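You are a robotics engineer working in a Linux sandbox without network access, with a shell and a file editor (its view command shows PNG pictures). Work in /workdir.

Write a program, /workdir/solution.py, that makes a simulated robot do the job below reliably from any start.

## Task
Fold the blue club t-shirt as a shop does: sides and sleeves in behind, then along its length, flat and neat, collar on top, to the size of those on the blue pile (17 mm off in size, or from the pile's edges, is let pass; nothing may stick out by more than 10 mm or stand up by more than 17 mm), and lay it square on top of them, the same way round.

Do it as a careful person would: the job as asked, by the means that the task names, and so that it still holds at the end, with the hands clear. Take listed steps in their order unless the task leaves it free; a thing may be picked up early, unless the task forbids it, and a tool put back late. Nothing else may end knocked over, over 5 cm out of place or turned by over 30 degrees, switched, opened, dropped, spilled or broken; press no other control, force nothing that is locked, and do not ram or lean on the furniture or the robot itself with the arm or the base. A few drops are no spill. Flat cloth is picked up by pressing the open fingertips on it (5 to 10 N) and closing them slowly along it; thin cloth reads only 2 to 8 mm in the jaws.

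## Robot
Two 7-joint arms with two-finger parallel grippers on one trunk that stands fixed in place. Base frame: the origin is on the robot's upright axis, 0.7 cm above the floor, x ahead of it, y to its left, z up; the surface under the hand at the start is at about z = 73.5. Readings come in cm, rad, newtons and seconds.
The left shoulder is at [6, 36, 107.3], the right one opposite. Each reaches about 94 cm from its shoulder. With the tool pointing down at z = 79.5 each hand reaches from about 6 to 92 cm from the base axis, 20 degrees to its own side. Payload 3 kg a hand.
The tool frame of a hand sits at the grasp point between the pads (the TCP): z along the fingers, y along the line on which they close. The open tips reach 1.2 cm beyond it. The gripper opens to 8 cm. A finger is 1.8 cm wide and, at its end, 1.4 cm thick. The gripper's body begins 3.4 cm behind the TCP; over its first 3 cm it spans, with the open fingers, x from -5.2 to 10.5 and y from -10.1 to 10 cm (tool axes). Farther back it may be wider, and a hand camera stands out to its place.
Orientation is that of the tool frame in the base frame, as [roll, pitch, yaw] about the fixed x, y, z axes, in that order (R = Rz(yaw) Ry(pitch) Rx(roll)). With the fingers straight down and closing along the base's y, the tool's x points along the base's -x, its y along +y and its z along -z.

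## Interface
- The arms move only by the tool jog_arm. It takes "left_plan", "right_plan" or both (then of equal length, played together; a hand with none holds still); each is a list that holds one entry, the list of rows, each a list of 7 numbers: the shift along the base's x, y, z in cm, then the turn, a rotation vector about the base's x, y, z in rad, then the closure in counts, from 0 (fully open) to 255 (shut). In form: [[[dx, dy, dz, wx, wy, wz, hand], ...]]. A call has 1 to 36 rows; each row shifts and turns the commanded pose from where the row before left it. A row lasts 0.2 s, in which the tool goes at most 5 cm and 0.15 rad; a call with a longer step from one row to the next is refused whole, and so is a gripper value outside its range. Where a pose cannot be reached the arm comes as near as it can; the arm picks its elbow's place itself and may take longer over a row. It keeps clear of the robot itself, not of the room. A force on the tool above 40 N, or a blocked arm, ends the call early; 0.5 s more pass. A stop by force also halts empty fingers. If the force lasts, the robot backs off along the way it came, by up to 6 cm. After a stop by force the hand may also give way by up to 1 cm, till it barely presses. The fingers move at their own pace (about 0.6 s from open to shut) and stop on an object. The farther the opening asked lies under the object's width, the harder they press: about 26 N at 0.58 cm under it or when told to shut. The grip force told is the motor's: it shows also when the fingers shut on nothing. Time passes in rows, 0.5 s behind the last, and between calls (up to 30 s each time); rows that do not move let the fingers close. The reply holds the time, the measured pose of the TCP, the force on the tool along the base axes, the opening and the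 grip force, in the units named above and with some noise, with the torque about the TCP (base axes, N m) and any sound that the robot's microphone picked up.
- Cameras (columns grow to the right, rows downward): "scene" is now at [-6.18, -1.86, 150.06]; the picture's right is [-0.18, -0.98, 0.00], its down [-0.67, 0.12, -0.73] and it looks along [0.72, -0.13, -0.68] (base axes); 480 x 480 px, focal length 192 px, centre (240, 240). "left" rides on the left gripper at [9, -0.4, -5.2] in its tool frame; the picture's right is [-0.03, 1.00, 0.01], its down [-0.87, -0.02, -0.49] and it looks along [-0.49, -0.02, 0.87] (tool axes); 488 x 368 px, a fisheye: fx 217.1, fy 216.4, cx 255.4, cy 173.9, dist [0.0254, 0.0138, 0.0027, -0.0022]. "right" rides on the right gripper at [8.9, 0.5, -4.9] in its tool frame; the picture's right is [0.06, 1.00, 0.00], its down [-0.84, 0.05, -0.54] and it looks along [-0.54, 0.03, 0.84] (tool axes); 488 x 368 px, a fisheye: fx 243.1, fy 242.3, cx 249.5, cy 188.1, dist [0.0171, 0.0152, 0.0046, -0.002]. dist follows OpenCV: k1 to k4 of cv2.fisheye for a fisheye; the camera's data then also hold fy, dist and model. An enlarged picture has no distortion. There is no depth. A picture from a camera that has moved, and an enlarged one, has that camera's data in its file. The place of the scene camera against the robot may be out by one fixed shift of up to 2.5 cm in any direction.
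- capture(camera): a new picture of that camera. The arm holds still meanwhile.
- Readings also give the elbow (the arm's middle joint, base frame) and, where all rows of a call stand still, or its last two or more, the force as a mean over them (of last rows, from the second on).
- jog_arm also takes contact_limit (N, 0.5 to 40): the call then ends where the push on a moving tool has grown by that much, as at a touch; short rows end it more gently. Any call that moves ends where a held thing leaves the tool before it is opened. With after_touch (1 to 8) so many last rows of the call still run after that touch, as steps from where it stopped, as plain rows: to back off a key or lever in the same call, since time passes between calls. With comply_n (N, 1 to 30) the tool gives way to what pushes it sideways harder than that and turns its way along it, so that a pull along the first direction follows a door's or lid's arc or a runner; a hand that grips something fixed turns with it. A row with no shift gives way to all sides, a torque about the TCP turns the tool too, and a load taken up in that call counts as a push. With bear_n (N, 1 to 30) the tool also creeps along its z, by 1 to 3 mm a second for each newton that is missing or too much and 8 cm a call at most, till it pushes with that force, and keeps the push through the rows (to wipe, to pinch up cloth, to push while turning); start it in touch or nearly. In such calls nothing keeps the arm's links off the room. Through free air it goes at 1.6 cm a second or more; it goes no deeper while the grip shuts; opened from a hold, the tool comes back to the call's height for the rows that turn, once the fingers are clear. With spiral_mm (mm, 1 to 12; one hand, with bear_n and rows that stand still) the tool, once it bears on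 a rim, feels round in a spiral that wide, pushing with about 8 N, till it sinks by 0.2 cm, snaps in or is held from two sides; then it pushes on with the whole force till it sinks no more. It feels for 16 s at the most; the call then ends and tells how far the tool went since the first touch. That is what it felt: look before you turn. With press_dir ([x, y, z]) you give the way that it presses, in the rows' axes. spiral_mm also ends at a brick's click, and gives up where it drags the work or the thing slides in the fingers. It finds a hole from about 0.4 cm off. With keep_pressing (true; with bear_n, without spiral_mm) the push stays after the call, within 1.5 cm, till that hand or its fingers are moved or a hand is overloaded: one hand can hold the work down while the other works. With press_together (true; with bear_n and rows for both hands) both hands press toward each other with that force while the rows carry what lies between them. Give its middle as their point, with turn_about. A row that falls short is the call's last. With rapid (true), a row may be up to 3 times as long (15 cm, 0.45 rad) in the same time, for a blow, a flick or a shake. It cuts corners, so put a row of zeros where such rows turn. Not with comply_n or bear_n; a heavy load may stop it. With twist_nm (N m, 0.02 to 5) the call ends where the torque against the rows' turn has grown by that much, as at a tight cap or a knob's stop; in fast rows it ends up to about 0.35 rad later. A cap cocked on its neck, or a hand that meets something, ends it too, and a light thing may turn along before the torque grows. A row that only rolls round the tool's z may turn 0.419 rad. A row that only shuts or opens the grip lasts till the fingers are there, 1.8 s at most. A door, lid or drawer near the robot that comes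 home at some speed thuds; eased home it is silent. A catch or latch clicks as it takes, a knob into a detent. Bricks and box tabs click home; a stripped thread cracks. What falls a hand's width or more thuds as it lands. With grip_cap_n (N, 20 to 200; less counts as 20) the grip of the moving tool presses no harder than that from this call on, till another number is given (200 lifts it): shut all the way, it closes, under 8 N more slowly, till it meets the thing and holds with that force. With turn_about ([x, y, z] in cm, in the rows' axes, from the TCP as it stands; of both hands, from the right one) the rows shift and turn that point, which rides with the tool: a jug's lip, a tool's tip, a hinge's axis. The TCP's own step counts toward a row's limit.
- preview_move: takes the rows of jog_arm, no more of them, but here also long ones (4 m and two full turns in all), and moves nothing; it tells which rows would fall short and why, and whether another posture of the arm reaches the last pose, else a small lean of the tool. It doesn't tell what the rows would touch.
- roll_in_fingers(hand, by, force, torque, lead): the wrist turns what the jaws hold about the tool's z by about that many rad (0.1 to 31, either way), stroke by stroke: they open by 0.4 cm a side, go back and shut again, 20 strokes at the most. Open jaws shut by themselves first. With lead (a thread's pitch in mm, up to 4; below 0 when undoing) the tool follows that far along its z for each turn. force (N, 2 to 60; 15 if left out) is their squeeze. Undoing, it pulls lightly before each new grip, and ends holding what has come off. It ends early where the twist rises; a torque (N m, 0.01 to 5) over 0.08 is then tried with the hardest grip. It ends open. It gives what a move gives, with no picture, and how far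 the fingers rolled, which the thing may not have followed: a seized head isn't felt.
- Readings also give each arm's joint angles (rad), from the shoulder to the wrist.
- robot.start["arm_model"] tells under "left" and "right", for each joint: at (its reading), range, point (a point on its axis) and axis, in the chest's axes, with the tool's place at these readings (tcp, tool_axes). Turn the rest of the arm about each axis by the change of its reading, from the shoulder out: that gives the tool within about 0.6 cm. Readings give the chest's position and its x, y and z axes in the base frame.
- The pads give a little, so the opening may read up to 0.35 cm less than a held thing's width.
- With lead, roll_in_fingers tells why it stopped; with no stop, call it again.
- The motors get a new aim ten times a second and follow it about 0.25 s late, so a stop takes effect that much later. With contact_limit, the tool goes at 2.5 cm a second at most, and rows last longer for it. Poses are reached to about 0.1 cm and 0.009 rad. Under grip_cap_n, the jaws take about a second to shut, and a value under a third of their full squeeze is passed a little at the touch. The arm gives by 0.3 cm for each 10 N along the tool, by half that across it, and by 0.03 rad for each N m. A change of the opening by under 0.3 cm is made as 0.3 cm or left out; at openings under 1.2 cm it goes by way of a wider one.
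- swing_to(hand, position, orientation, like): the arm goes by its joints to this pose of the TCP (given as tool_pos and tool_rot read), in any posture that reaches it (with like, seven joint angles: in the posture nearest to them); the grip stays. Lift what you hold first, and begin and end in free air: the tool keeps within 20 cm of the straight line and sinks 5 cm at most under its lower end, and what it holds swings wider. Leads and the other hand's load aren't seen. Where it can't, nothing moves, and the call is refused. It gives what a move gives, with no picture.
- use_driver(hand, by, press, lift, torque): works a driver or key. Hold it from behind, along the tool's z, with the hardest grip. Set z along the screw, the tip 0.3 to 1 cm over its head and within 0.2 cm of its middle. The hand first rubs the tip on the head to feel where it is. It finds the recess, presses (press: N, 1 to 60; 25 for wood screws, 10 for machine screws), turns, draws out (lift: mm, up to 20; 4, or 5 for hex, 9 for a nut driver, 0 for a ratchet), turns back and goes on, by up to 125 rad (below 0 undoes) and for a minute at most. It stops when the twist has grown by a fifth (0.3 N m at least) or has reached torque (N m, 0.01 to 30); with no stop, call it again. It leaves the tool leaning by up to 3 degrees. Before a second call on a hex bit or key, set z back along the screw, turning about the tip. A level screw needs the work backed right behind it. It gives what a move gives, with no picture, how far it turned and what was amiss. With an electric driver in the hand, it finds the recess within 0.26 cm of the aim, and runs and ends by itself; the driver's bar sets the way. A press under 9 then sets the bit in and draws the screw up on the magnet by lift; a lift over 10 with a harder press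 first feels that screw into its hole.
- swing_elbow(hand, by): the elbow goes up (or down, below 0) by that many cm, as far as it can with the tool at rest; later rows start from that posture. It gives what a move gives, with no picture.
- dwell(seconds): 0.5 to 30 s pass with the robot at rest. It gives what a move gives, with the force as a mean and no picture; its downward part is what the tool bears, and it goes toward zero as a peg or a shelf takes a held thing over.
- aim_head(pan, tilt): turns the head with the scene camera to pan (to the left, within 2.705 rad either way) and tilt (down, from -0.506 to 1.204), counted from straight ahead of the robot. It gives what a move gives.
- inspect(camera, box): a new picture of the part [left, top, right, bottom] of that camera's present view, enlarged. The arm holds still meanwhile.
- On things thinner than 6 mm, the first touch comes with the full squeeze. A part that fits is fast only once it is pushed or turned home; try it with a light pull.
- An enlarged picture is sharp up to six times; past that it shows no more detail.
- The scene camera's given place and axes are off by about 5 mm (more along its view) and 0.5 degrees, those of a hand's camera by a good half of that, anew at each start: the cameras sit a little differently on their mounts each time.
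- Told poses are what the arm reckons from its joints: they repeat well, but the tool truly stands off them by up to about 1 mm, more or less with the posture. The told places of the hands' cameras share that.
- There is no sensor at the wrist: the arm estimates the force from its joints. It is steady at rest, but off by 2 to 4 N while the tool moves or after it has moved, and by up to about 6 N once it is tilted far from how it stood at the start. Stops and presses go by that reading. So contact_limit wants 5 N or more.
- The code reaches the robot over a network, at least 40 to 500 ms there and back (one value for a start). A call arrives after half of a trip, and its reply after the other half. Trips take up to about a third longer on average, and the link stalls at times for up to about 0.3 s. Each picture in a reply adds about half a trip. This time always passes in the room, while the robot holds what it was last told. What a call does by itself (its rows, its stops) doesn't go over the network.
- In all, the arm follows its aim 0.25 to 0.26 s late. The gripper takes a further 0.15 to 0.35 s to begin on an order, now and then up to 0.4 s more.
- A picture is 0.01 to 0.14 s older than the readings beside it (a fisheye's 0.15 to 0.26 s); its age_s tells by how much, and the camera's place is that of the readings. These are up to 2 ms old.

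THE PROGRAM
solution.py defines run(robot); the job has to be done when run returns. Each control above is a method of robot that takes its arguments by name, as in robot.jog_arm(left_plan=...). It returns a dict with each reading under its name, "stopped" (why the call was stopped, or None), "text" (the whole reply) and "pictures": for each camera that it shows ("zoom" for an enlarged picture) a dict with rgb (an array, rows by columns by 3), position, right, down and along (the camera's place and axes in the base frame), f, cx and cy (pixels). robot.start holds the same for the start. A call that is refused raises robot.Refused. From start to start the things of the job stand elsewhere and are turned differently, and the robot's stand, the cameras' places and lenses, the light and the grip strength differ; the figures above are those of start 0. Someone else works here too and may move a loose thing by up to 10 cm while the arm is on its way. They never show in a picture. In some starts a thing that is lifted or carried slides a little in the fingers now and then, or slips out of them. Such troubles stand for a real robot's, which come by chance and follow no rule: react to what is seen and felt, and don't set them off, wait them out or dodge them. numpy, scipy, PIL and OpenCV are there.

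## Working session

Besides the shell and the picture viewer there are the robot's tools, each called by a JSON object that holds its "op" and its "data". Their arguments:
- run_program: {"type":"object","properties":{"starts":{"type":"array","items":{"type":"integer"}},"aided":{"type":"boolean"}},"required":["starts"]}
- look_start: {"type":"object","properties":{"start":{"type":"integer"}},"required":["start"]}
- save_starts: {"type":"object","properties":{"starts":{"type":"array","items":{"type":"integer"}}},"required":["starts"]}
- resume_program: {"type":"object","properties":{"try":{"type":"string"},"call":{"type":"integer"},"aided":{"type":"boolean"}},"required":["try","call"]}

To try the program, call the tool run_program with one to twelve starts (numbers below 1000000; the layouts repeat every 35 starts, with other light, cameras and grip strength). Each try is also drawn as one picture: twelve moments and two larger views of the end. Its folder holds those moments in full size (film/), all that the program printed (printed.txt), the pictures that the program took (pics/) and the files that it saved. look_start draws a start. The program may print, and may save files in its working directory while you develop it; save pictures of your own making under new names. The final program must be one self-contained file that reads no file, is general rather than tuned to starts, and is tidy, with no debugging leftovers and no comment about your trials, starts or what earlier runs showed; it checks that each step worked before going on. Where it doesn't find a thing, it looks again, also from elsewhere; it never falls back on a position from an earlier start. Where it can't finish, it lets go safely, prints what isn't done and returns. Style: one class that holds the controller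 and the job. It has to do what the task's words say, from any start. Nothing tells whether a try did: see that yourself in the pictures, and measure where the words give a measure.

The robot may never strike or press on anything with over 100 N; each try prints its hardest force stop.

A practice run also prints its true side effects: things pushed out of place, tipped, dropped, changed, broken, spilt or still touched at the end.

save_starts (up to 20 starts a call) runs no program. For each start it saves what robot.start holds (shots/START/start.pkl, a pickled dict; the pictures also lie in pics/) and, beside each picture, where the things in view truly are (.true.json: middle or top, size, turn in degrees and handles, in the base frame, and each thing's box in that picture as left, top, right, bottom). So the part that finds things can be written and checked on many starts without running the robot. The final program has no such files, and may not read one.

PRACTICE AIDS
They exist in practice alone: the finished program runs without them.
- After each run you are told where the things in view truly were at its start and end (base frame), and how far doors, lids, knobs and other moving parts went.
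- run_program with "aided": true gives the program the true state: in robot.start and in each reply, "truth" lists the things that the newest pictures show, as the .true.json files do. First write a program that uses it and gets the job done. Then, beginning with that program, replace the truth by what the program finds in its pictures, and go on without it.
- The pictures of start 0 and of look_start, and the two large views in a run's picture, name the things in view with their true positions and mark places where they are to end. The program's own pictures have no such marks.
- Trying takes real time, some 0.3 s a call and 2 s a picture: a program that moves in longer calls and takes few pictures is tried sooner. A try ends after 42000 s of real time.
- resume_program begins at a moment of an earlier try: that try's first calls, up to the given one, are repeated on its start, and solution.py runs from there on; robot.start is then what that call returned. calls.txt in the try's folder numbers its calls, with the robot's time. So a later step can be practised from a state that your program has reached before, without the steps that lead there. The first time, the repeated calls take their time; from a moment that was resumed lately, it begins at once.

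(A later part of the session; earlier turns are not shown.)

View /tmp/m.png

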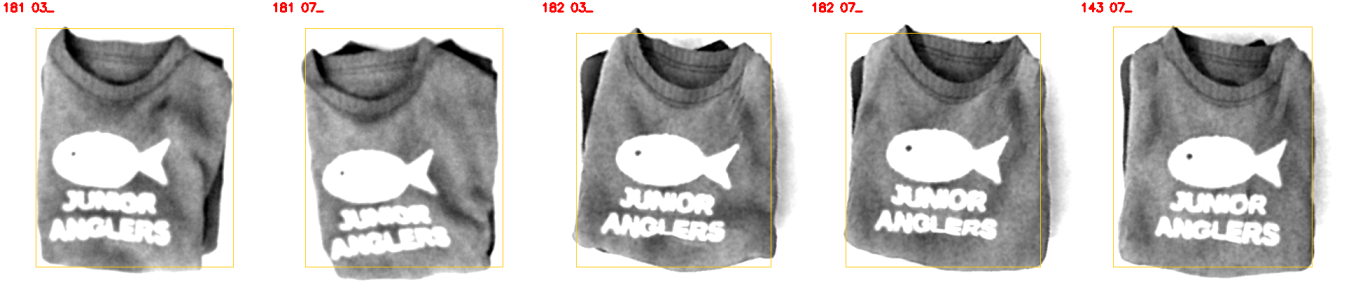

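```bash
cd /workdir && wc -l dev/main.py && sed -n 1,420p dev/main.py
```

```text
1371 dev/main.py
"""Folds the club t-shirt as a shop does and lays it on the pile.

Lengths are in cm and angles in rad. A pose is [x, y, height over the table,
yaw, lean x, lean y], where the lean is the way the fingers point off the
vertical. On a piece of cloth, v runs from its near end along it, u to its left.
"""
from contextlib import suppress
from itertools import combinations, cycle
from types import SimpleNamespace

import cv2
import numpy as np
from scipy import ndimage, stats
from scipy.spatial.transform import Rotation

HANDS = ("left", "right")
SIDE = {"left": 1, "right": -1}
OTHER = {"left": "right", "right": "left"}
SHOULDER = {hand: np.array([6.0, 36.0 * SIDE[hand], 107.3]) for hand in HANDS}
FINGERS_DOWN = Rotation.from_matrix(np.diag([-1.0, 1.0, -1.0]))
FINGER_TIP = 1.2                    # beyond the TCP
WRIST_BACK, WRIST_OFFSET = 20.7, 8.8
WRIST_NEAREST, WRIST_FARTHEST = 24.5, 70.8
WRIST_RANGE = 2.7                   # of the yaw, either way
EASY_REACH = 77.0                   # how far ahead both hands still work upright
FULL_REACH = 85.5                   # how far from its shoulder a leaning hand works on the table
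MOST_LEAN = 0.8                     # at which the forearm still clears the table
ROUGH_TABLE_Z = 73.5
MOST_ROWS = 36                      # in one call

SCALE = 5                           # pixels per cm in the plan views
PLAN_CORNER = np.array([10.0, -80.0])
PLAN = PLAN_CORNER + np.dstack(np.meshgrid(np.arange(105 * SCALE), np.arange(160 * SCALE))) / SCALE

# The rough cut of the shirt as u, v: hem, armpit, cuff, sleeve's tip, shoulder, collar, neck.
HALF_CUT = np.array([[15.5, 0], [15.5, 25], [19, 24.5], [24, 33], [15, 39.5], [5, 43.5], [0, 42.4]])
CUT = np.vstack([HALF_CUT, HALF_CUT[::-1] * [-1, 1]])
CORNERS = {"hem": CUT[[0, -1]], "sleeves": CUT[[3, -4]]}

HEM_SPAN = 27.5                     # between the hands that hold the hem's corners
FLAT = 0.7                          # the height of the spread shirt
TOLERANCE = 1.7                     # in size, and from the pile's edges
NARROWER = np.array([0.2, 2.4])     # than the pile, at the sleeves and at the hem
FOLD_LOSS = np.array([1.8, 0.7])    # width that the bend and the pinch take up there
CUFF_CLEARANCE = {"right": 0.85, "left": 1.45}    # the left sleeve lies on the right one
GIVE = 0.9                          # how far pinched cloth gives before the folded shirt follows
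STROKES = [(0, 14), (0, 17), (0, 10)]
SIDE_STROKES = [(2.5, 17), (-2.5, 17), (2.5, 12), (-2.5, 12)]
PATS = [(0, 17), (0, 12), (0, 7), (0, 2), (3, 2), (3, 8), (3, 15), (-3, 15), (-3, 8), (-3, 2)]


def unit(vector):
    return np.asarray(vector, float) / (np.linalg.norm(vector) + 1e-12)


def heading(angle):
    return np.array([np.cos(angle), np.sin(angle)])


def bearing(vector):
    return np.arctan2(vector[1], vector[0])


def left_of(vector):
    return np.array([-vector[1], vector[0]])


def wrap(angle):
    return (angle + np.pi) % (2 * np.pi) - np.pi


def disc(radius):
    return cv2.getStructuringElement(cv2.MORPH_ELLIPSE, (2 * round(radius * SCALE) + 1,) * 2)


def blurred(plan, radius):
    return cv2.GaussianBlur(plan, (0, 0), radius * SCALE)


class ShirtFolder:
    """The controller and the job. A step that has not worked raises RuntimeError."""

    def __init__(self, robot):
        self.robot = robot
        self.state = dict(robot.start)
        self.closure = {hand: 0 for hand in HANDS}
        self.table = ROUGH_TABLE_Z
        self.camera_shift = 0.0     # of the right hand's camera, along its view
        self.view_lean = None       # of the right hand, when its camera looks down
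        self.ahead = None           # square to the table's near edge
        self.near = None            # the near edge, along `ahead`
        self.mat = None             # where the free table ends on the left
        self.origin = None          # where the middle of the spread shirt's hem belongs
        self.pile = None
        self.shirt_at = None
        self.misses = 0             # pinches in a row that caught nothing
        self.picks = 0              # how often the shirt was taken up by one tip
        self.lays = []              # since then: +1 where the hanging side was laid away, else -1

    # ------------------------------------------------------------------ motion

    def call(self, name, **arguments):
        try:
            reply = getattr(self.robot, name)(**arguments)
        except self.robot.Refused as refusal:
            raise RuntimeError(f"{name} was refused: {refusal}") from refusal
        self.state.update(reply)
        return reply

    def tool(self, hand):
        return (np.array(self.state[f"{hand}_tool_pos"], float),
                Rotation.from_euler("xyz", self.state[f"{hand}_tool_rot"]))

    @staticmethod
    def easy_yaw(hand, xy):
        """The yaw in the middle of the wrist's range."""
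        return bearing(np.asarray(xy)[:2] - SHOULDER[hand][:2]) - SIDE[hand] * np.pi / 4

    def pose(self, hand, xy, height, camera, lean=(0, 0)):
        """The pose with the hand's camera on the side `camera`, as far as the wrist turns."""
        middle = self.easy_yaw(hand, xy)
        yaw = middle + np.clip(wrap(bearing(camera) + np.pi - middle), -WRIST_RANGE, WRIST_RANGE)
        return np.array([*xy, height, yaw, *lean], float)

    def now(self, hand):
        position, rotation = self.tool(hand)
        fingers = rotation.apply([0, 0, 1])
        lean = unit(fingers[:2]) * np.arccos(np.clip(-fingers[2], -1, 1))
        camera = (Rotation.from_rotvec([lean[1], -lean[0], 0]).inv() * rotation).apply([1, 0, 0])
        model = self.state["arm_model"][hand]
        wrist = self.state[f"{hand}_joint angles"][6] - np.mean(model["range"][6])
        rough = self.easy_yaw(hand, position) + SIDE[hand] * wrist
        yaw = rough + wrap(bearing(-camera) - rough)
        return np.array([*position[:2], position[2] - self.table, yaw, *lean])

    @staticmethod
    def rotation(pose):
        return (Rotation.from_rotvec([pose[5], -pose[4], 0])
                * Rotation.from_rotvec([0, 0, pose[3]]) * FINGERS_DOWN)

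    def stretch(self, hand, pose):
        """How far the wrist is from the shoulder."""
        fingers = self.rotation(pose).apply([0, 0, 1])
        wrist = pose[:3] + [0, 0, self.table] - WRIST_BACK * fingers - SHOULDER[hand]
        return np.hypot(wrist @ fingers, np.linalg.norm(np.cross(wrist, fingers)) - WRIST_OFFSET)

    def reaches(self, hand, pose):
        return WRIST_NEAREST < self.stretch(hand, pose) < WRIST_FARTHEST

    def leant(self, hand, pose, way=None):
        """The pose, leaning as much as the reach demands: along the arm, unless a way is given."""
        way = unit(pose[:2] - SHOULDER[hand][:2]) if way is None else way
        for extra in np.arange(0, 0.86, 0.02) * np.sign(self.stretch(hand, pose) - WRIST_NEAREST):
            leaning = pose + [0, 0, 0, 0, *(extra * way)]
            if self.reaches(hand, leaning) or (pose[2] < 20 and np.linalg.norm(leaning[4:]) > MOST_LEAN):
                break
        return leaning

    def frame(self, hand, pose):
        """The position and the rotation that stand for a pose."""
        pose = self.leant(hand, pose)
        return pose[:3] + [0, 0, self.table], self.rotation(pose)

    def grip(self, hand, xy, camera):
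        """A pose on flat cloth. It leans only about the closing line, so that both tips touch."""
        pose = self.pose(hand, xy, 1.8, camera)
        if self.reaches(hand, pose):
            return pose
        outward = bearing(xy - SHOULDER[hand][:2])
        for freedom in (0.8, 0.5, 0.25, 0):
            way = heading(outward + np.clip(wrap(bearing(camera) - outward), -freedom, freedom))
            pose = self.leant(hand, self.pose(hand, xy, 1.8, way), way)
            if np.linalg.norm(pose[4:]) < 0.4:
                break
        return pose

    def rows(self, waypoints, step, coarseness=1):
        """The rows that take the hands through waypoints, each a dict of poses by hand."""
        hands = list(waypoints[0])
        last = {hand: self.now(hand) for hand in hands}
        frames = [[self.tool(hand) for hand in hands]]
        for goal in waypoints:
            change = {hand: goal[hand] - last[hand] for hand in hands}
            parts = self.parts(change.values(), step * coarseness, 0.14 * coarseness)
            frames += [[self.frame(hand, last[hand] + change[hand] * (part + 1) / parts)
                        for hand in hands] for part in range(parts)]
            last = goal
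        rows = {hand: [] for hand in hands}
        for before, after in zip(frames, frames[1:]):
            change = [np.r_[b[0] - a[0], (b[1] * a[1].inv()).as_rotvec()]
                      for a, b in zip(before, after)]
            parts = self.parts(change, 4.99 * coarseness, 0.149 * coarseness)
            for hand, shift in zip(hands, change):
                rows[hand] += [[*(shift / parts), self.closure[hand]]] * parts
        return rows

    @staticmethod
    def plans(rows, first=0):
        return {f"{hand}_plan": [np.array(plan[first:first + MOST_ROWS], float).tolist()]
                for hand, plan in rows.items()}

    def feasible(self, *waypoints):
        """Whether the arms would get through the waypoints without falling short."""
        reply = self.call("preview_move", **self.plans(self.rows(waypoints, 4.8, 6)))
        return "fall short" not in reply["text"]

    def move(self, *waypoints, step=4.8, **options):
        """Takes the hands through waypoints, and tells whether a touch ended the move."""
        holding = self.holding()
        stopped = self.play(self.rows(waypoints, step), **options)
        if not all(self.holds(hand) for hand in holding):
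            raise RuntimeError("the cloth slipped out of the fingers")
        if stopped and "contact_limit" not in options:
            raise RuntimeError(f"the arm was stopped: {stopped}")
        return stopped

    @staticmethod
    def parts(changes, step, turn):
        """Into how many rows these changes of pose have to be cut."""
        return int(np.ceil(max(max(np.linalg.norm(change[:3]) / step,
                                   np.linalg.norm(change[3:]) / turn, 1) for change in changes)))

    def play(self, rows, **options):
        """Sends rows to the arms, and tells why they were stopped, if they were."""
        for first in range(0, len(next(iter(rows.values()))), MOST_ROWS):
            reply = self.call("jog_arm", **self.plans(rows, first), **options)
            if "out of reach" in reply["text"]:
                raise RuntimeError("a pose was out of reach")
            if reply["stopped"]:
                return reply["stopped"]
        return None

    def set_opening(self, hands, opening):
        """Sets the opening for the rows that follow."""
        for hand in hands:
            self.closure[hand] = round(255 * (1 - opening / 8))

    def stand(self, hands, rows=1, **options):
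        return self.play({hand: [[0] * 6 + [self.closure[hand]]] * rows for hand in hands}, **options)

    def holds(self, hand):
        return self.closure[hand] == 255 and self.state[f"{hand}_gripper_width"] > 0.08

    def holding(self):
        return [hand for hand in HANDS if self.holds(hand)]

    def spot(self, ahead, left):
        """A place in the working area."""
        return self.origin + ahead * self.ahead + left * left_of(self.ahead)

    def leftward(self, point):
        """How far a point lies to the left of the working area's middle."""
        return (point - self.origin) @ left_of(self.ahead)

    def rest_pose(self, hand):
        """Out of the other hand's way; on the right no farther out than the pile."""
        ahead = (SHOULDER[hand][:2] - self.origin) @ self.ahead + 52
        side = 36 if hand == "left" else max(-36, self.leftward(self.pile.centre) + 3)
        return self.pose(hand, self.spot(ahead, side), 30, SIDE[hand] * left_of(self.ahead))

    def rest(self, hands=HANDS):
        self.travel({hand: self.rest_pose(hand) for hand in hands})

    def travel(self, goal):
        """Takes empty hands through free air, in legs so short that the elbows stay upright."""
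        start = self.lifted(0, goal)
        legs = 1 + int(max(abs(goal[hand][3] - start[hand][3]) for hand in goal) / 0.9)
        for share in np.linspace(0, 1, legs + 1)[1:]:
            leg = {hand: start[hand] + share * (goal[hand] - start[hand]) for hand in goal}
            try:
                self.move(leg)
            except RuntimeError:
                self.raise_elbows(leg)
                self.move(leg)
            self.raise_elbows(leg)

    def raise_elbows(self, hands):
        """Brings arms that have drifted sideways back upright, clear of the wall and each other."""
        for hand in hands:
            position, rotation = self.tool(hand)
            wrist = position - WRIST_BACK * rotation.apply([0, 0, 1]) - SHOULDER[hand]
            elbow = self.state[f"{hand}_elbow"] - SHOULDER[hand]
            joints = np.array(self.state[f"{hand}_joint angles"])
            if np.abs(joints[[2, 4]]).max() > 1.3 or abs(elbow[:2] @ left_of(unit(wrist[:2]))) > 4:
                joints[[0, 1, 2, 4]] = -SIDE[hand] * bearing(wrist), joints[1] * np.cos(joints[2]), 0, 0
                with suppress(RuntimeError):
                    self.call("swing_to", hand=hand, position=position.tolist(), like=joints.tolist(),
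                              orientation=list(self.state[f"{hand}_tool_rot"]))

    @staticmethod
    def raised(poses, *heights):
        """The poses higher up: all by one height, or each by its own."""
        return {hand: pose + [0, 0, by, 0, 0, 0] for (hand, pose), by in zip(poses.items(), cycle(heights))}

    def lifted(self, by, hands=HANDS):
        return self.raised({hand: self.now(hand) for hand in hands}, by)

    def press(self, grips, opening, view, force):
        """Sets the fingertips on the cloth at the given poses, if it still lies as in `view`."""
        self.set_opening(grips, opening)
        if view is not None:
            self.move(self.raised(grips, 9, 4))
            hand = next(iter(grips))
            close = self.plan_view(self.picture(hand))
            around = close.seen & (np.linalg.norm(PLAN - grips[hand][:2], axis=2) < 6)
            if np.mean(close.cloth[around] != view.cloth[around]) > 0.25:
                raise RuntimeError("the shirt was moved")
        self.move(self.raised(grips, 9, 4), *(self.raised(grips, by) for by in (2, 0.7, 0)))
        self.stand(grips, rows=5, bear_n=force)

    def pinch(self, grips, opening, view=None, force=6, **while_closing):
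        self.press(grips, opening, view, force)
        self.set_opening(grips, 0)
        for _ in range(3):
            if not self.stand(grips, **while_closing):
                break
        if not all(self.holds(hand) for hand in grips):
            self.misses += 1
            self.release(grips, opening, rise=5)
            raise RuntimeError("the pinch caught no cloth")
        self.misses = 0

    def inset(self, usual):
        """How far inside the outline to pinch: deeper after a miss."""
        return usual + 0.6 * (self.misses % 4)

    def release(self, hands, opening=3.3, drift=(0, 0), rise=8.5):
        """Opens the fingers and draws them up out of the cloth."""
        self.set_opening(hands, opening)
        with suppress(RuntimeError):
            self.stand(hands)
        with suppress(RuntimeError):
            self.move({hand: self.now(hand) + [*drift, 4, 0, 0, 0] for hand in hands},
                      {hand: self.now(hand) + [*drift, rise, 0, 0, 0] for hand in hands})

    def let_go(self):
        """Lowers whatever is still held onto the working area and frees the hands."""
        holder = self.holding()[-1:]
        idle = [hand for hand in HANDS if hand not in holder]
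        self.release(idle)
        self.rest(idle)
        for hand in holder:
            pose = self.now(hand)
            with suppress(RuntimeError):
                self.move({hand: np.r_[self.spot(20, 0), max(pose[2], 8), pose[3], 0, 0]},
                          {hand: np.r_[self.spot(20, 12 * SIDE[hand]), 5, pose[3], 0, 0]})
            self.release([hand])
            self.rest([hand])

    # ------------------------------------------------------------------ vision

    def picture(self, camera):
        """A picture once the arms have settled, with each pixel's blueness against the room's grey."""
        self.call("dwell", seconds=0.7)
        shot = dict(self.call("capture", camera=camera)["pictures"][camera])
        colour = cv2.GaussianBlur(shot["rgb"].astype(np.float32), (0, 0), 0.7) + 6
        blueness = np.log(colour[..., 2] / colour[..., 0])
        lit = colour.sum(axis=2) > 50
        greyish = lit & (blueness < np.percentile(blueness[lit], 25) + 0.3)
        shot["blueness"] = np.where(lit, blueness - np.median(blueness[greyish]), 0)
        shot["brightness"] = np.log(colour.sum(axis=2))
        if camera in HANDS:
            shot["gripper"] = (*self.tool(camera), self.state[f"{camera}_gripper_width"])
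        if camera == "right":
            shot["position"] = shot["position"] + self.camera_shift * np.asarray(shot["along"])
        return shot

    @staticmethod
    def segment(shot, points):
        """What a picture shows on a grid of points in space."""
        rays = points - shot["position"]
        x, y, z = (rays @ shot[axis] for axis in ("right", "down", "along"))
        if shot.get("model") == "fisheye":
            radius = np.hypot(x, y) + 1e-9
            angle = np.arctan2(radius, z)
            gain = angle * np.polyval([*shot["dist"][::-1], 1], angle ** 2) / radius
        else:
            gain = 1 / np.maximum(z, 1e-3)
        column = (shot["cx"] + shot["f"] * x * gain).astype(np.float32)
        row = (shot["cy"] + shot.get("fy", shot["f"]) * y * gain).astype(np.float32)
        rows, columns = shot["blueness"].shape
        seen = (z > 0) & (column > 0) & (column < columns - 1) & (row > 0) & (row < rows - 1)
        if "gripper" in shot:
            position, rotation, opening = shot["gripper"]
            eye, ways = rotation.inv().apply(shot["position"] - position), rays @ rotation.as_matrix()
            at_fingers = eye + ways * (eye[0] - 1) / np.maximum(-ways[..., :1], 1e-3)
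            in_gap = np.abs(at_fingers[..., 1]) < opening / 2 - 0.7
            seen &= at_fingers[..., 2] > np.where(in_gap, -FINGER_TIP, FINGER_TIP)
        blueness = cv2.remap(shot["blueness"], column, row, cv2.INTER_LINEAR) * seen
        blue = cv2.morphologyEx(np.uint8(blueness > 0.36), cv2.MORPH_CLOSE, disc(0.6))
        cloth = ndimage.binary_fill_holes(blue)
        emblem = cv2.morphologyEx(np.uint8(cloth & (blueness < 0.12)), cv2.MORPH_OPEN, disc(0.4))
        return SimpleNamespace(seen=seen, blueness=blueness, cloth=cloth, emblem=emblem > 0,
                               brightness=cv2.remap(shot["brightness"], column, row, cv2.INTER_LINEAR))

    def plan_view(self, shot, height=FLAT):
        """The picture as a plan of what lies at this height over the free table."""
        view = self.segment(shot, np.dstack([PLAN, np.full(PLAN.shape[:2], self.table + height)]))
        if self.mat is not None:
            view.cloth &= PLAN @ left_of(self.ahead) < self.mat
            view.emblem &= view.cloth
        return view

    def choose_view_lean(self, shot):
        """Leans the right hand so that its camera sees well beyond the place under it."""
        tilt = np.arccos(shot["along"] @ shot["gripper"][1].apply([0, 0, 1]))
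        self.view_lean = max(0.4, 0.53 + tilt - shot["cy"] / shot["fy"])

    def picture_from_above(self, xy, height, shift=(0, 0), turn=None):
        """A picture by the right hand's camera from above a place, or shifted in the camera's axes.

        The camera is turned to the right of the arm's line: the more the nearer the place is,
        which keeps the elbow from going back toward the wall.
        """
        arm = xy - SHOULDER["right"][:2]
        camera = heading(bearing(arm) - (turn or np.interp(np.linalg.norm(arm), [52, 68], [2.4, 0.6])))
        xy = xy + (shift[0] - 6.3) * camera + shift[1] * left_of(camera)
        goal = {"right": self.pose("right", xy, height, camera, self.view_lean * camera)}
        self.set_opening(["right"], 8)
        if self.origin is not None:
```

```bash
cd /workdir && sed -n 420,860p dev/main.py
```

```text
        if self.origin is not None:
            goal["left"] = self.rest_pose("left")
        self.travel(goal)
        return self.picture("right")

    def relief(self, centre, lowest, highest):
        """A picture from above a place, and a plan of the cloth's heights around it.

        Each height is the one at which three pictures agree best on the cloth's grain.
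        """
        shots = [self.picture_from_above(centre, 27, shift) for shift in ((-4, 6), (-4, -5), (0, 0))]
        window = ndimage.find_objects(np.int8(np.abs(PLAN - centre).max(axis=2) < 17))[0]
        levels, agreement, cloth = np.arange(lowest, highest, 0.1), [], []
        for level in levels:
            grid = np.insert(PLAN[window], 2, self.table + level, axis=2)
            views = [self.segment(shot, grid) for shot in shots]
            grains = [view.brightness - blurred(view.brightness, 0.4) for view in views]
            grains = np.array([grain / np.sqrt(blurred(grain ** 2, 0.4) + 1e-5) for grain in grains])
            shared = (grains * np.roll(grains, 1, axis=0)).sum(axis=0)
            agreement.append(blurred(shared, 0.8) + 0.4 * blurred(shared, 2.4))
            cloth.append(np.all([view.cloth for view in views], axis=0))
        best = ndimage.median_filter(np.argmax(agreement, axis=0), 7)
        heights = np.zeros(PLAN.shape[:2])
        heights[window] = levels[best] * np.take_along_axis(np.array(cloth), best[None], 0)[0]
        return shots[-1], cv2.morphologyEx(heights, cv2.MORPH_OPEN, disc(0.4))

    @staticmethod
    def height_at(heights, place, radius=4):
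        return np.median(heights[np.linalg.norm(PLAN - place, axis=2) < radius])

    @staticmethod
    def patches(mask, least):
        """The connected parts of a mask with at least this area, the largest first."""
        labels, _ = ndimage.label(mask)
        areas = np.bincount(labels.ravel())[1:] / SCALE ** 2
        return [labels == index + 1 for index in np.argsort(-areas) if areas[index] >= least]

    @staticmethod
    def tips(mask, radius, bluntest=0.4):
        """The corners of an outline, the sharpest first, each with its outward direction."""
        outline = max(cv2.findContours(mask.astype(np.uint8), cv2.RETR_EXTERNAL,
                                       cv2.CHAIN_APPROX_NONE)[0], key=len)[:, 0]
        fill = cv2.filter2D(mask.astype(np.float32), -1, disc(radius) / disc(radius).sum())
        fill = fill[outline[:, 1], outline[:, 0]]
        inside, found = PLAN[mask], []
        for index in np.argsort(fill):
            point = PLAN_CORNER + outline[index] / SCALE
            if found and fill[index] > bluntest:
                break
            if all(np.linalg.norm(point - tip.point) > 4 for tip in found):
                around = inside[np.linalg.norm(inside - point, axis=1) < radius]
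                found.append(SimpleNamespace(point=point, out=unit(point - around.mean(axis=0))))
        return found

    @staticmethod
    def sample(mask, points):
        column, row = np.moveaxis((points - PLAN_CORNER) * SCALE, -1, 0)
        return ndimage.map_coordinates(mask.astype(np.float32), [row, column], order=0)

    def borders(self, mask, centre, axis, stations):
        """How far the cloth goes to the left and to the right of stations on a line."""
        ticks = np.arange(0, 32, 0.1)
        reaches = []
        for side in (1, -1):
            cloth = self.sample(mask, centre + np.asarray(stations, float)[:, None, None] * axis
                                + side * ticks[:, None] * left_of(axis))
            reaches.append(np.cumprod(cloth, axis=1).sum(axis=1) * 0.1 - 0.05)
        return dict(zip(HANDS, reaches))

    def measure(self, mask, centre, axis):
        """Place, direction and size of a piece of cloth whose sides are straight up to the armpits."""
        for _ in range(3):
            back, front = self.borders(mask, centre, left_of(axis), np.linspace(-6, 6, 25)).values()
            back, front = np.median(back), np.percentile(front, 90)
            stations = np.linspace(2 - back, min(front - 3.5, 23 - back), 40)
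            left, right = self.borders(mask, centre, axis, stations).values()
            slope = stats.theilslopes((left - right) / 2, stations)[0]
            offset = np.median((left - right) / 2 - slope * stations)
            centre = centre + offset * left_of(axis)
            axis = unit(axis + slope * left_of(axis))
            centre = centre + (front - back) / 2 * axis
        length = back + front
        return SimpleNamespace(mask=mask, centre=centre, axis=axis, foot=centre - length / 2 * axis,
                               length=length, width=np.median(left + right),
                               middle=PLAN[mask].mean(axis=0))

    @staticmethod
    def place(piece, u, v):
        return piece.foot + u * left_of(piece.axis) + v * piece.axis

    def ends(self, piece, stations):
        """v of the near and of the far outline of a piece at these u."""
        back, front = self.borders(piece.mask, piece.centre, left_of(piece.axis), stations).values()
        return piece.length / 2 - back, piece.length / 2 + front

    def middle_line(self, piece, stations):
        """u of the middle between a piece's sides at these v."""
        left, right = self.borders(piece.mask, piece.foot, piece.axis, stations).values()
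        return np.median(left - right) / 2

    @staticmethod
    def extreme(piece, u, v, inset=0.0):
        """The piece's outermost point in the direction (u, v), moved inward by `inset`."""
        way = unit(u * left_of(piece.axis) + v * piece.axis)
        points = PLAN[piece.mask]
        return points[points @ way > (points @ way).max() - 0.2].mean(axis=0) - inset * way

    # ---------------------------------------------------------------- the room

    def survey(self):
        """Finds the table's height and edges, the pile and the shirt, and a place to work."""
        self.call("aim_head", pan=0.0, tilt=0.8)
        for x, lean in ((47, -0.25), (47, -0.5), (58, -0.35)):
            self.move({hand: self.pose(hand, [x, 23 * SIDE[hand]], 33, [-1, 0], [lean, 0])
                       for hand in HANDS})
            shots = [self.picture(camera) for camera in ("right", "left", "scene")]
            if self.find_edges(shots):
                break
        else:
            raise RuntimeError("the table's edges were not found")
        self.touch_table(shots)
        self.find_edges(shots)
        self.choose_view_lean(shots[0])
        self.find_pile(shots)
        self.choose_origin()
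        self.shirt_at = self.spot(20, 0)

    def choose_origin(self):
        """Puts the working area before the robot, between the mat and the pile."""
        pile, leftward = self.pile, left_of(self.ahead)
        pile_edge = pile.centre @ leftward + (abs(pile.axis @ leftward) * pile.length
                                              + abs(pile.axis @ self.ahead) * pile.width) / 2
        before_robot = -max(self.near + 21, 58) * self.ahead[1]
        side = min(max(min(before_robot, self.mat - 31), pile_edge + 28), self.mat - 28)
        hem = max(self.near + 1.5, (38.5 - side * leftward[0]) / self.ahead[0])
        self.origin = hem * self.ahead + side * leftward

    def find_edges(self, shots):
        """Finds the table's wooden edges: the near one, and the one beside the mat on the left."""
        wood, seen = np.zeros(PLAN.shape[:2]), np.zeros(PLAN.shape[:2], bool)
        for shot in shots:
            view = self.plan_view(shot, 0)
            steep = np.abs(PLAN[..., 1] - shot["position"][1]) < shot["position"][2] - self.table
            new = view.seen & steep & ~seen
            browner = cv2.morphologyEx(np.minimum(view.blueness, 0), cv2.MORPH_BLACKHAT, disc(2.4))
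            wood[new], seen = np.clip((browner[new] - 0.04) / 0.14, 0, 1), seen | new
        found, best = (wood > 0) & (np.abs(PLAN[..., 1]) < 50), 0
        for angle in np.radians(np.arange(-25, 25, 0.25)):
            counts = np.histogram(PLAN[found] @ heading(angle), 250, (15, 65), weights=wood[found])[0]
            line = -ndimage.gaussian_laplace(counts, 2)
            if line.max() > best:
                best, self.ahead, self.near = line.max(), heading(angle), 15.5 + 0.2 * line.argmax()
        if best < 10:
            return False
        along, across = PLAN @ self.ahead - self.near, PLAN @ left_of(self.ahead)
        top = (along > 2) & (along < 18) & seen
        wood, across = wood[top], across[top]
        for border in np.arange(0, 62, 0.5):
            strip = np.abs(across - border) < 0.5
            if strip.any() and wood[strip].mean() > 0.5:
                self.mat = border
                return True
        return False

    def touch_table(self, shots):
        """Feels the table's height with the left hand, on a bare spot and with the wrist well bent."""
        cloth = np.any([self.plan_view(shot).cloth for shot in shots], axis=0)
        along, across = PLAN @ self.ahead, PLAN @ left_of(self.ahead)
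        room = np.minimum(ndimage.distance_transform_edt(~cloth) / SCALE, self.mat + 4 - across)
        arm = np.linalg.norm(PLAN - SHOULDER["left"][:2], axis=2)
        allowed = (along > self.near + 4) & (arm > 39) & (arm < 52) & (np.abs(PLAN[..., 1] - 23) < 15)
        spot = PLAN[np.unravel_index(np.argmax(allowed * (np.minimum(room, 11) + 0.1 * arm)), room.shape)]
        over, low, under = ({"left": self.pose("left", spot, height, [-1, 0])}
                            for height in (30, 4.8, -2))
        self.move(over, low)
        if not self.move(under, step=0.14, contact_limit=6):
            raise RuntimeError("the table was not felt")
        self.table = self.tool("left")[0][2] - FINGER_TIP
        self.move(over, {"left": self.pose("left", [56, 46], 30, [0, 1])})

    def emblems(self, view):
        """The printed fishes in a view: each one's middle, the way to its collar, and its size."""
        found = []
        for patch in self.patches(view.emblem, 12):
            centre = PLAN[patch].mean(axis=0)
            spread, axes = np.linalg.eigh(np.cov(PLAN[patch].T))
            if spread[1] > 16 or not 2 < spread[1] / spread[0] < 12:
                continue
            axis = axes[:, 0]
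            v, u = (PLAN - centre) @ axis, (PLAN - centre) @ left_of(axis)
            beside = (np.abs(u) < 4) & (np.abs(v) > 2.8) & (np.abs(v) < 7)
            if view.cloth[beside].mean() > 0.95:
                lettering_ahead = (view.blueness[beside & (v > 0)].mean()
                                   < view.blueness[beside & (v < 0)].mean())
                found.append(SimpleNamespace(centre=centre, axis=-axis if lettering_ahead else axis,
                                             width=np.ptp(u[patch]), area=patch.sum() / SCALE ** 2))
        return found

    def emblem_near(self, shot, height, place):
        return min(self.emblems(self.plan_view(shot, height)), default=None,
                   key=lambda emblem: np.linalg.norm(emblem.centre - place))

    def find_pile(self, shots):
        """Finds the pile by its emblem."""
        views = [self.plan_view(shot, 4) for shot in shots]
        guesses = [emblem.centre for view in views for emblem in self.emblems(view)]
        guesses += sorted((PLAN[patch].mean(axis=0) for view in views
                           for patch in self.patches(view.cloth, 40)), key=lambda place: place[1])
        for guess in guesses:
            emblem = self.emblem_near(self.picture_from_above(guess, 36), 4, guess)
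            if emblem is not None:
                shot, heights = self.relief(emblem.centre, 0, 10)
                self.pile = self.folded_shirt(shot, self.height_at(heights, emblem.centre), emblem.centre)
            if self.pile is not None:
                return
        raise RuntimeError("the pile was not found")

    def folded_shirt(self, shot, height, near):
        """Measures the folded shirt whose emblem lies at this height, nearest to a place."""
        emblem = self.emblem_near(shot, height, near)
        if emblem is None:
            return None
        labels, _ = ndimage.label(self.plan_view(shot, height - 0.7).cloth)
        piece = self.measure(labels == self.sample(labels, emblem.centre[None])[0], emblem.centre, emblem.axis)
        piece.emblem, piece.height = emblem, height
        return piece if 12 < piece.width < 24 and 16 < piece.length < 30 else None

    def look_at_pile(self):
        """Measures the pile anew, as it may have been moved."""
        for height in (28, 38, 28):
            above = self.pile.centre
            pile = self.folded_shirt(self.picture_from_above(above, height), self.pile.height, above)
            if pile is not None:
                self.pile = pile
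                self.choose_origin()
                if np.linalg.norm(pile.centre - above) < 3:
                    return
        raise RuntimeError("the pile was not found again")

    def moved_emblem(self, shot):
        """The pile's emblem, if a picture shows the whole of it in a new place."""
        known = self.pile.emblem
        emblem = self.emblem_near(shot, self.pile.height, known.centre)
        whole = emblem is not None and emblem.area > 0.75 * known.area
        return emblem if whole and 2.5 < np.linalg.norm(emblem.centre - known.centre) < 15 else None

    def calibrate(self):
        """Corrects the right camera's place, and the pile's height with it, by the spread shirt."""
        shot, heights = self.relief(self.shirt_at, -2.5, 3.5)
        error = self.height_at(heights, self.shirt_at, 10) - FLAT
        self.camera_shift -= error / shot["along"][2]
        self.pile.height -= error

    def shirt_in(self, view):
        """The largest piece of cloth that is not the pile, or None."""
        offsets = PLAN - self.pile.centre
        on_pile = ((np.abs(offsets @ self.pile.axis) < self.pile.length / 2 + 1.5)
                   & (np.abs(offsets @ left_of(self.pile.axis)) < self.pile.width / 2 + 1.5))
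        beyond_pile = offsets @ left_of(self.ahead) < 0
        return next(iter(self.patches(view.cloth & ~on_pile & ~beyond_pile, 120)), None)

    def look_at_shirt(self, height=FLAT):
        """A plan view from above the shirt, clear of the left arm, and the shirt's measures in it."""
        for distance in (41, 41, 45, 48):
            aside = max(0, self.leftward(self.shirt_at) - 7) * left_of(self.ahead)
            shot = self.picture_from_above(self.shirt_at - 3.5 * self.ahead - aside, distance, turn=0.6)
            if self.moved_emblem(shot) is not None:
                self.look_at_pile()
            view = self.plan_view(shot, height)
            mask = self.shirt_in(view)
            if mask is None:
                mask = self.shirt_in(self.plan_view(self.picture("scene")))
                self.shirt_at = self.spot(20, 0) if mask is None else PLAN[mask].mean(axis=0)
                continue
            above, self.shirt_at = self.shirt_at, PLAN[mask].mean(axis=0)
            whole = view.seen[ndimage.binary_dilation(mask, iterations=2)].all()
            if (whole and np.linalg.norm(self.shirt_at - above) < 8) or distance == 48:
                return view, self.measure(mask, self.shirt_at, self.ahead)
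        raise RuntimeError("the shirt was not found")

    # --------------------------------------------------------------- spreading

    def recognise(self, shirt):
        """Fits the cut, folded once across the table, to the outline.

        Gives how well it fits, the way from hem to collar, and the corners that lie open.
        """
        size, middle = 72, np.array([0, 21])
        row, column = np.mgrid[:size + 16, :size + 16] - (size + 16) / 2
        frames = [np.array([left_of(axis), axis]) for axis in
                  (heading(bearing(self.ahead) + turn) for turn in np.linspace(-0.3, 0.3, 5))]
        outlines = [self.sample(shirt.mask, shirt.middle + np.dstack([column, row]) @ frame)
                    for frame in frames]
        best = SimpleNamespace(match=0)
        for angle in np.linspace(0, 2 * np.pi, 60, endpoint=False):
            turn = np.array([heading(angle), left_of(heading(angle))])
            whole = cv2.fillPoly(np.zeros((4 * size,) * 2, np.float32),
                                 [np.int32(4 * ((CUT - middle) @ turn + size / 2))], 1)[::4, ::4]
            for crease in range(0, 29, 2):
                line = size // 2 + crease
                folded = whole * (np.arange(size) < line)[:, None]
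                flap = slice(2 * line - size, line)
                folded[flap] = np.maximum(folded[flap], whole[:line - 1:-1])
                for frame, outline in zip(frames, outlines):
                    _, shared, _, at = cv2.minMaxLoc(cv2.matchTemplate(outline, folded, cv2.TM_CCORR))
                    match = shared / (outline.sum() + folded.sum() - shared)
                    if match > best.match:
                        best = SimpleNamespace(match=match, turn=turn, crease=crease, frame=frame,
                                               shift=np.array(at) - 8, axis=turn[1] @ frame)
        tips = self.tips(shirt.mask, 4, 0.43) if best.match > 0.8 else []
        for name, corners in CORNERS.items():
            corners = (corners - middle) @ best.turn
            corners[:, 1] = best.crease - np.abs(best.crease - corners[:, 1])
            found = []
            for corner in shirt.middle + (corners + best.shift) @ best.frame:
                found += [tip for tip in tips if np.linalg.norm(tip.point - corner) < 6][:1]
            setattr(best, name, sorted(found, key=lambda tip: -tip.point @ left_of(self.ahead)))
        return best

    def body_is_flat(self, shirt):
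        """Whether the body is straight and at its full length, with the hem's corners out."""
        sides = self.borders(shirt.mask, shirt.foot, shirt.axis, np.linspace(4, 20, 17))
        missing = [(self.place(shirt, side * shirt.width / 2, 0) - self.extreme(shirt, side, -1))
                   @ unit(side * left_of(shirt.axis) - shirt.axis) for side in (1, -1)]
        drops = shirt.length - self.ends(shirt, [13, -13])[1]
        return (1.12 < shirt.length / shirt.width < 1.46 and shirt.length > 36
                and all(np.abs(side - shirt.width / 2).max() < 1.3 for side in sides.values())
                and max(missing) < 2 and drops.min() > 1.5 and drops.max() < 5.5
                and shirt.foot @ self.ahead > self.near - 1.5)

    def sleeve_reach(self, shirt, side):
        """How far a sleeve's tip is out from the collar, in widths of the body; 0.69 is all the way."""
        tip = self.extreme(shirt, side, 0.3) - self.place(shirt, 0, shirt.length)
        return (side * tip @ left_of(shirt.axis) + 0.3 * tip @ shirt.axis) / shirt.width

    def offset(self, shirt):
        """How far the chest lies to the left of the working area's middle."""
        return self.leftward(self.place(shirt, 0, 30))

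    def spread(self):
        """Works the shirt from any state till it lies flat on its face, hem toward the robot."""
        picker, laid, unrolled, tugged, setbacks = "left", False, 0, 0, 0
        for _ in range(40):
            try:
                if self.holding():
                    picker, laid, self.lays = self.holding()[-1], False, []
                    self.draw_out(picker)
                    self.pinch_far_corner(picker)
                    self.lay_hanging_side_out()
                view, shirt = self.look_at_shirt()
                sleeves = [self.sleeve_reach(shirt, side) for side in (1, -1)]
                face_up = (view.emblem & shirt.mask).sum() > 8 * SCALE ** 2
                if self.likeness(shirt) < (0.74 if laid or self.lays[-2:] == [1, 1] else 0.82):
                    laid = False
                    self.unfold(view, shirt, OTHER[picker])
                elif face_up and shirt.foot @ self.ahead > self.near:
                    laid = False
                    self.flip(view, shirt)
                elif self.offset(shirt) > 6:
                    self.slide(view, shirt, -1)
                elif face_up or not laid or not self.body_is_flat(shirt):
                    self.lay_by_shoulders(view, shirt)
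                    laid, unrolled, tugged = True, 0, 0
                elif min(sleeves) < 0.6 and sum(sleeves) > unrolled + 0.025 and not tugged:
                    self.slide(view, shirt, min(12, self.mat - 18 - self.origin @ left_of(self.ahead)))
                    unrolled = sum(sleeves)
                elif not -5 < self.offset(shirt) < 2.5:
                    self.slide(view, shirt, -1)
                    tugged = 0
                elif tugged + 0.5 < shirt.length < 1.325 * shirt.width:
                    self.tug(view, shirt)
                    tugged = shirt.length
                elif shirt.length < 1.28 * shirt.width:
                    laid = False
                else:
                    return
                setbacks = 0
            except RuntimeError as setback:
                setbacks += 1
                if setbacks > 5:
                    raise
                print(f"Spreading goes on after a setback: {setback}.")
                if setbacks % 2:
                    self.release([hand for hand in HANDS if hand not in self.holding()[-1:]])
                else:
                    self.let_go()
        raise RuntimeError("the shirt could not be spread out")

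    def likeness(self, shirt):
        """How much the outline is that of the cut, collar away; the hem may hang over the edge."""
        corners = np.array([self.place(shirt, u, v + shirt.length - CUT[:, 1].max()) for u, v in CUT])
        cut = cv2.fillPoly(np.zeros(PLAN.shape[:2]), [np.int32((corners - PLAN_CORNER) * SCALE)], 1) > 0
        on_table = PLAN @ self.ahead > self.near
        return (cut & shirt.mask)[on_table].sum() / (cut | shirt.mask)[on_table].sum()

    def unfold(self, view, shirt, hand):
        """Takes up the hem if it lies open, else the sleeves, else the side that hung free.

        Where two hands get no further, it starts afresh from one tip, with `hand`.
        """
        if 0 < len(self.lays) < 6:
            fit = self.recognise(shirt)
            if self.take_corners(view, fit.hem, 0):
                return self.lay_away(self.draw_taut(HEM_SPAN, np.pi), np.pi)
            if self.take_corners(view, fit.sleeves, np.pi / 2):
                return self.lay_hanging_side_out()
            if len(self.lays) == 1 or shirt.mask.sum() > 700 * SCALE ** 2:
                for tips in self.neighbours(shirt, self.lays[-1] * self.ahead)[:2]:
                    if self.take_corners(view, tips, np.pi / 2):
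                        lay = self.lay_toward if self.lays[-1] > 0 else self.lay_away
                        return lay(self.draw_taut(44, np.pi / 2), np.pi / 2)
        return self.pick(view, shirt, hand)

    def neighbours(self, shirt, way):
        """Pairs of a left and a right corner: first those on this side and a hem's width apart."""
        tips = sorted(self.tips(shirt.mask, 4, 0.41), key=lambda tip: -tip.point @ left_of(self.ahead))
        pairs = [(left, right) for left, right in combinations(tips, 2)
                 if np.linalg.norm(left.point - right.point) > 19]
        return sorted(pairs, key=lambda pair: abs(np.linalg.norm(pair[0].point - pair[1].point) - HEM_SPAN)
                      - (pair[0].point + pair[1].point) @ way)

    def take_corners(self, view, tips, splay):
        """Pinches a left and a right corner, and tells whether the arms could get there.

        `splay` is how far the cameras turn outward from the robot's side.
        """
        if self.misses > 1 or len(tips) < 2 or np.linalg.norm(tips[0].point - tips[1].point) < 19:
            return False
        back = bearing(left_of(tips[0].point - tips[1].point))
        grips = {hand: self.grip(hand, tip.point - self.inset(1.6) * tip.out,
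                                 heading(back - SIDE[hand] * splay)) for hand, tip in zip(HANDS, tips)}
        if not (all(self.in_reach(hand, grip[:2]) for hand, grip in grips.items())
                and self.feasible(self.on_own_sides(grips), grips, self.raised(grips, 12))):
            return False
        self.move(self.on_own_sides(grips))
        self.pinch(grips, 3.3, view)
        return True

    def in_reach(self, hand, point):
        return np.linalg.norm(point - SHOULDER[hand][:2]) < FULL_REACH and point @ self.ahead > self.near + 0.5
```

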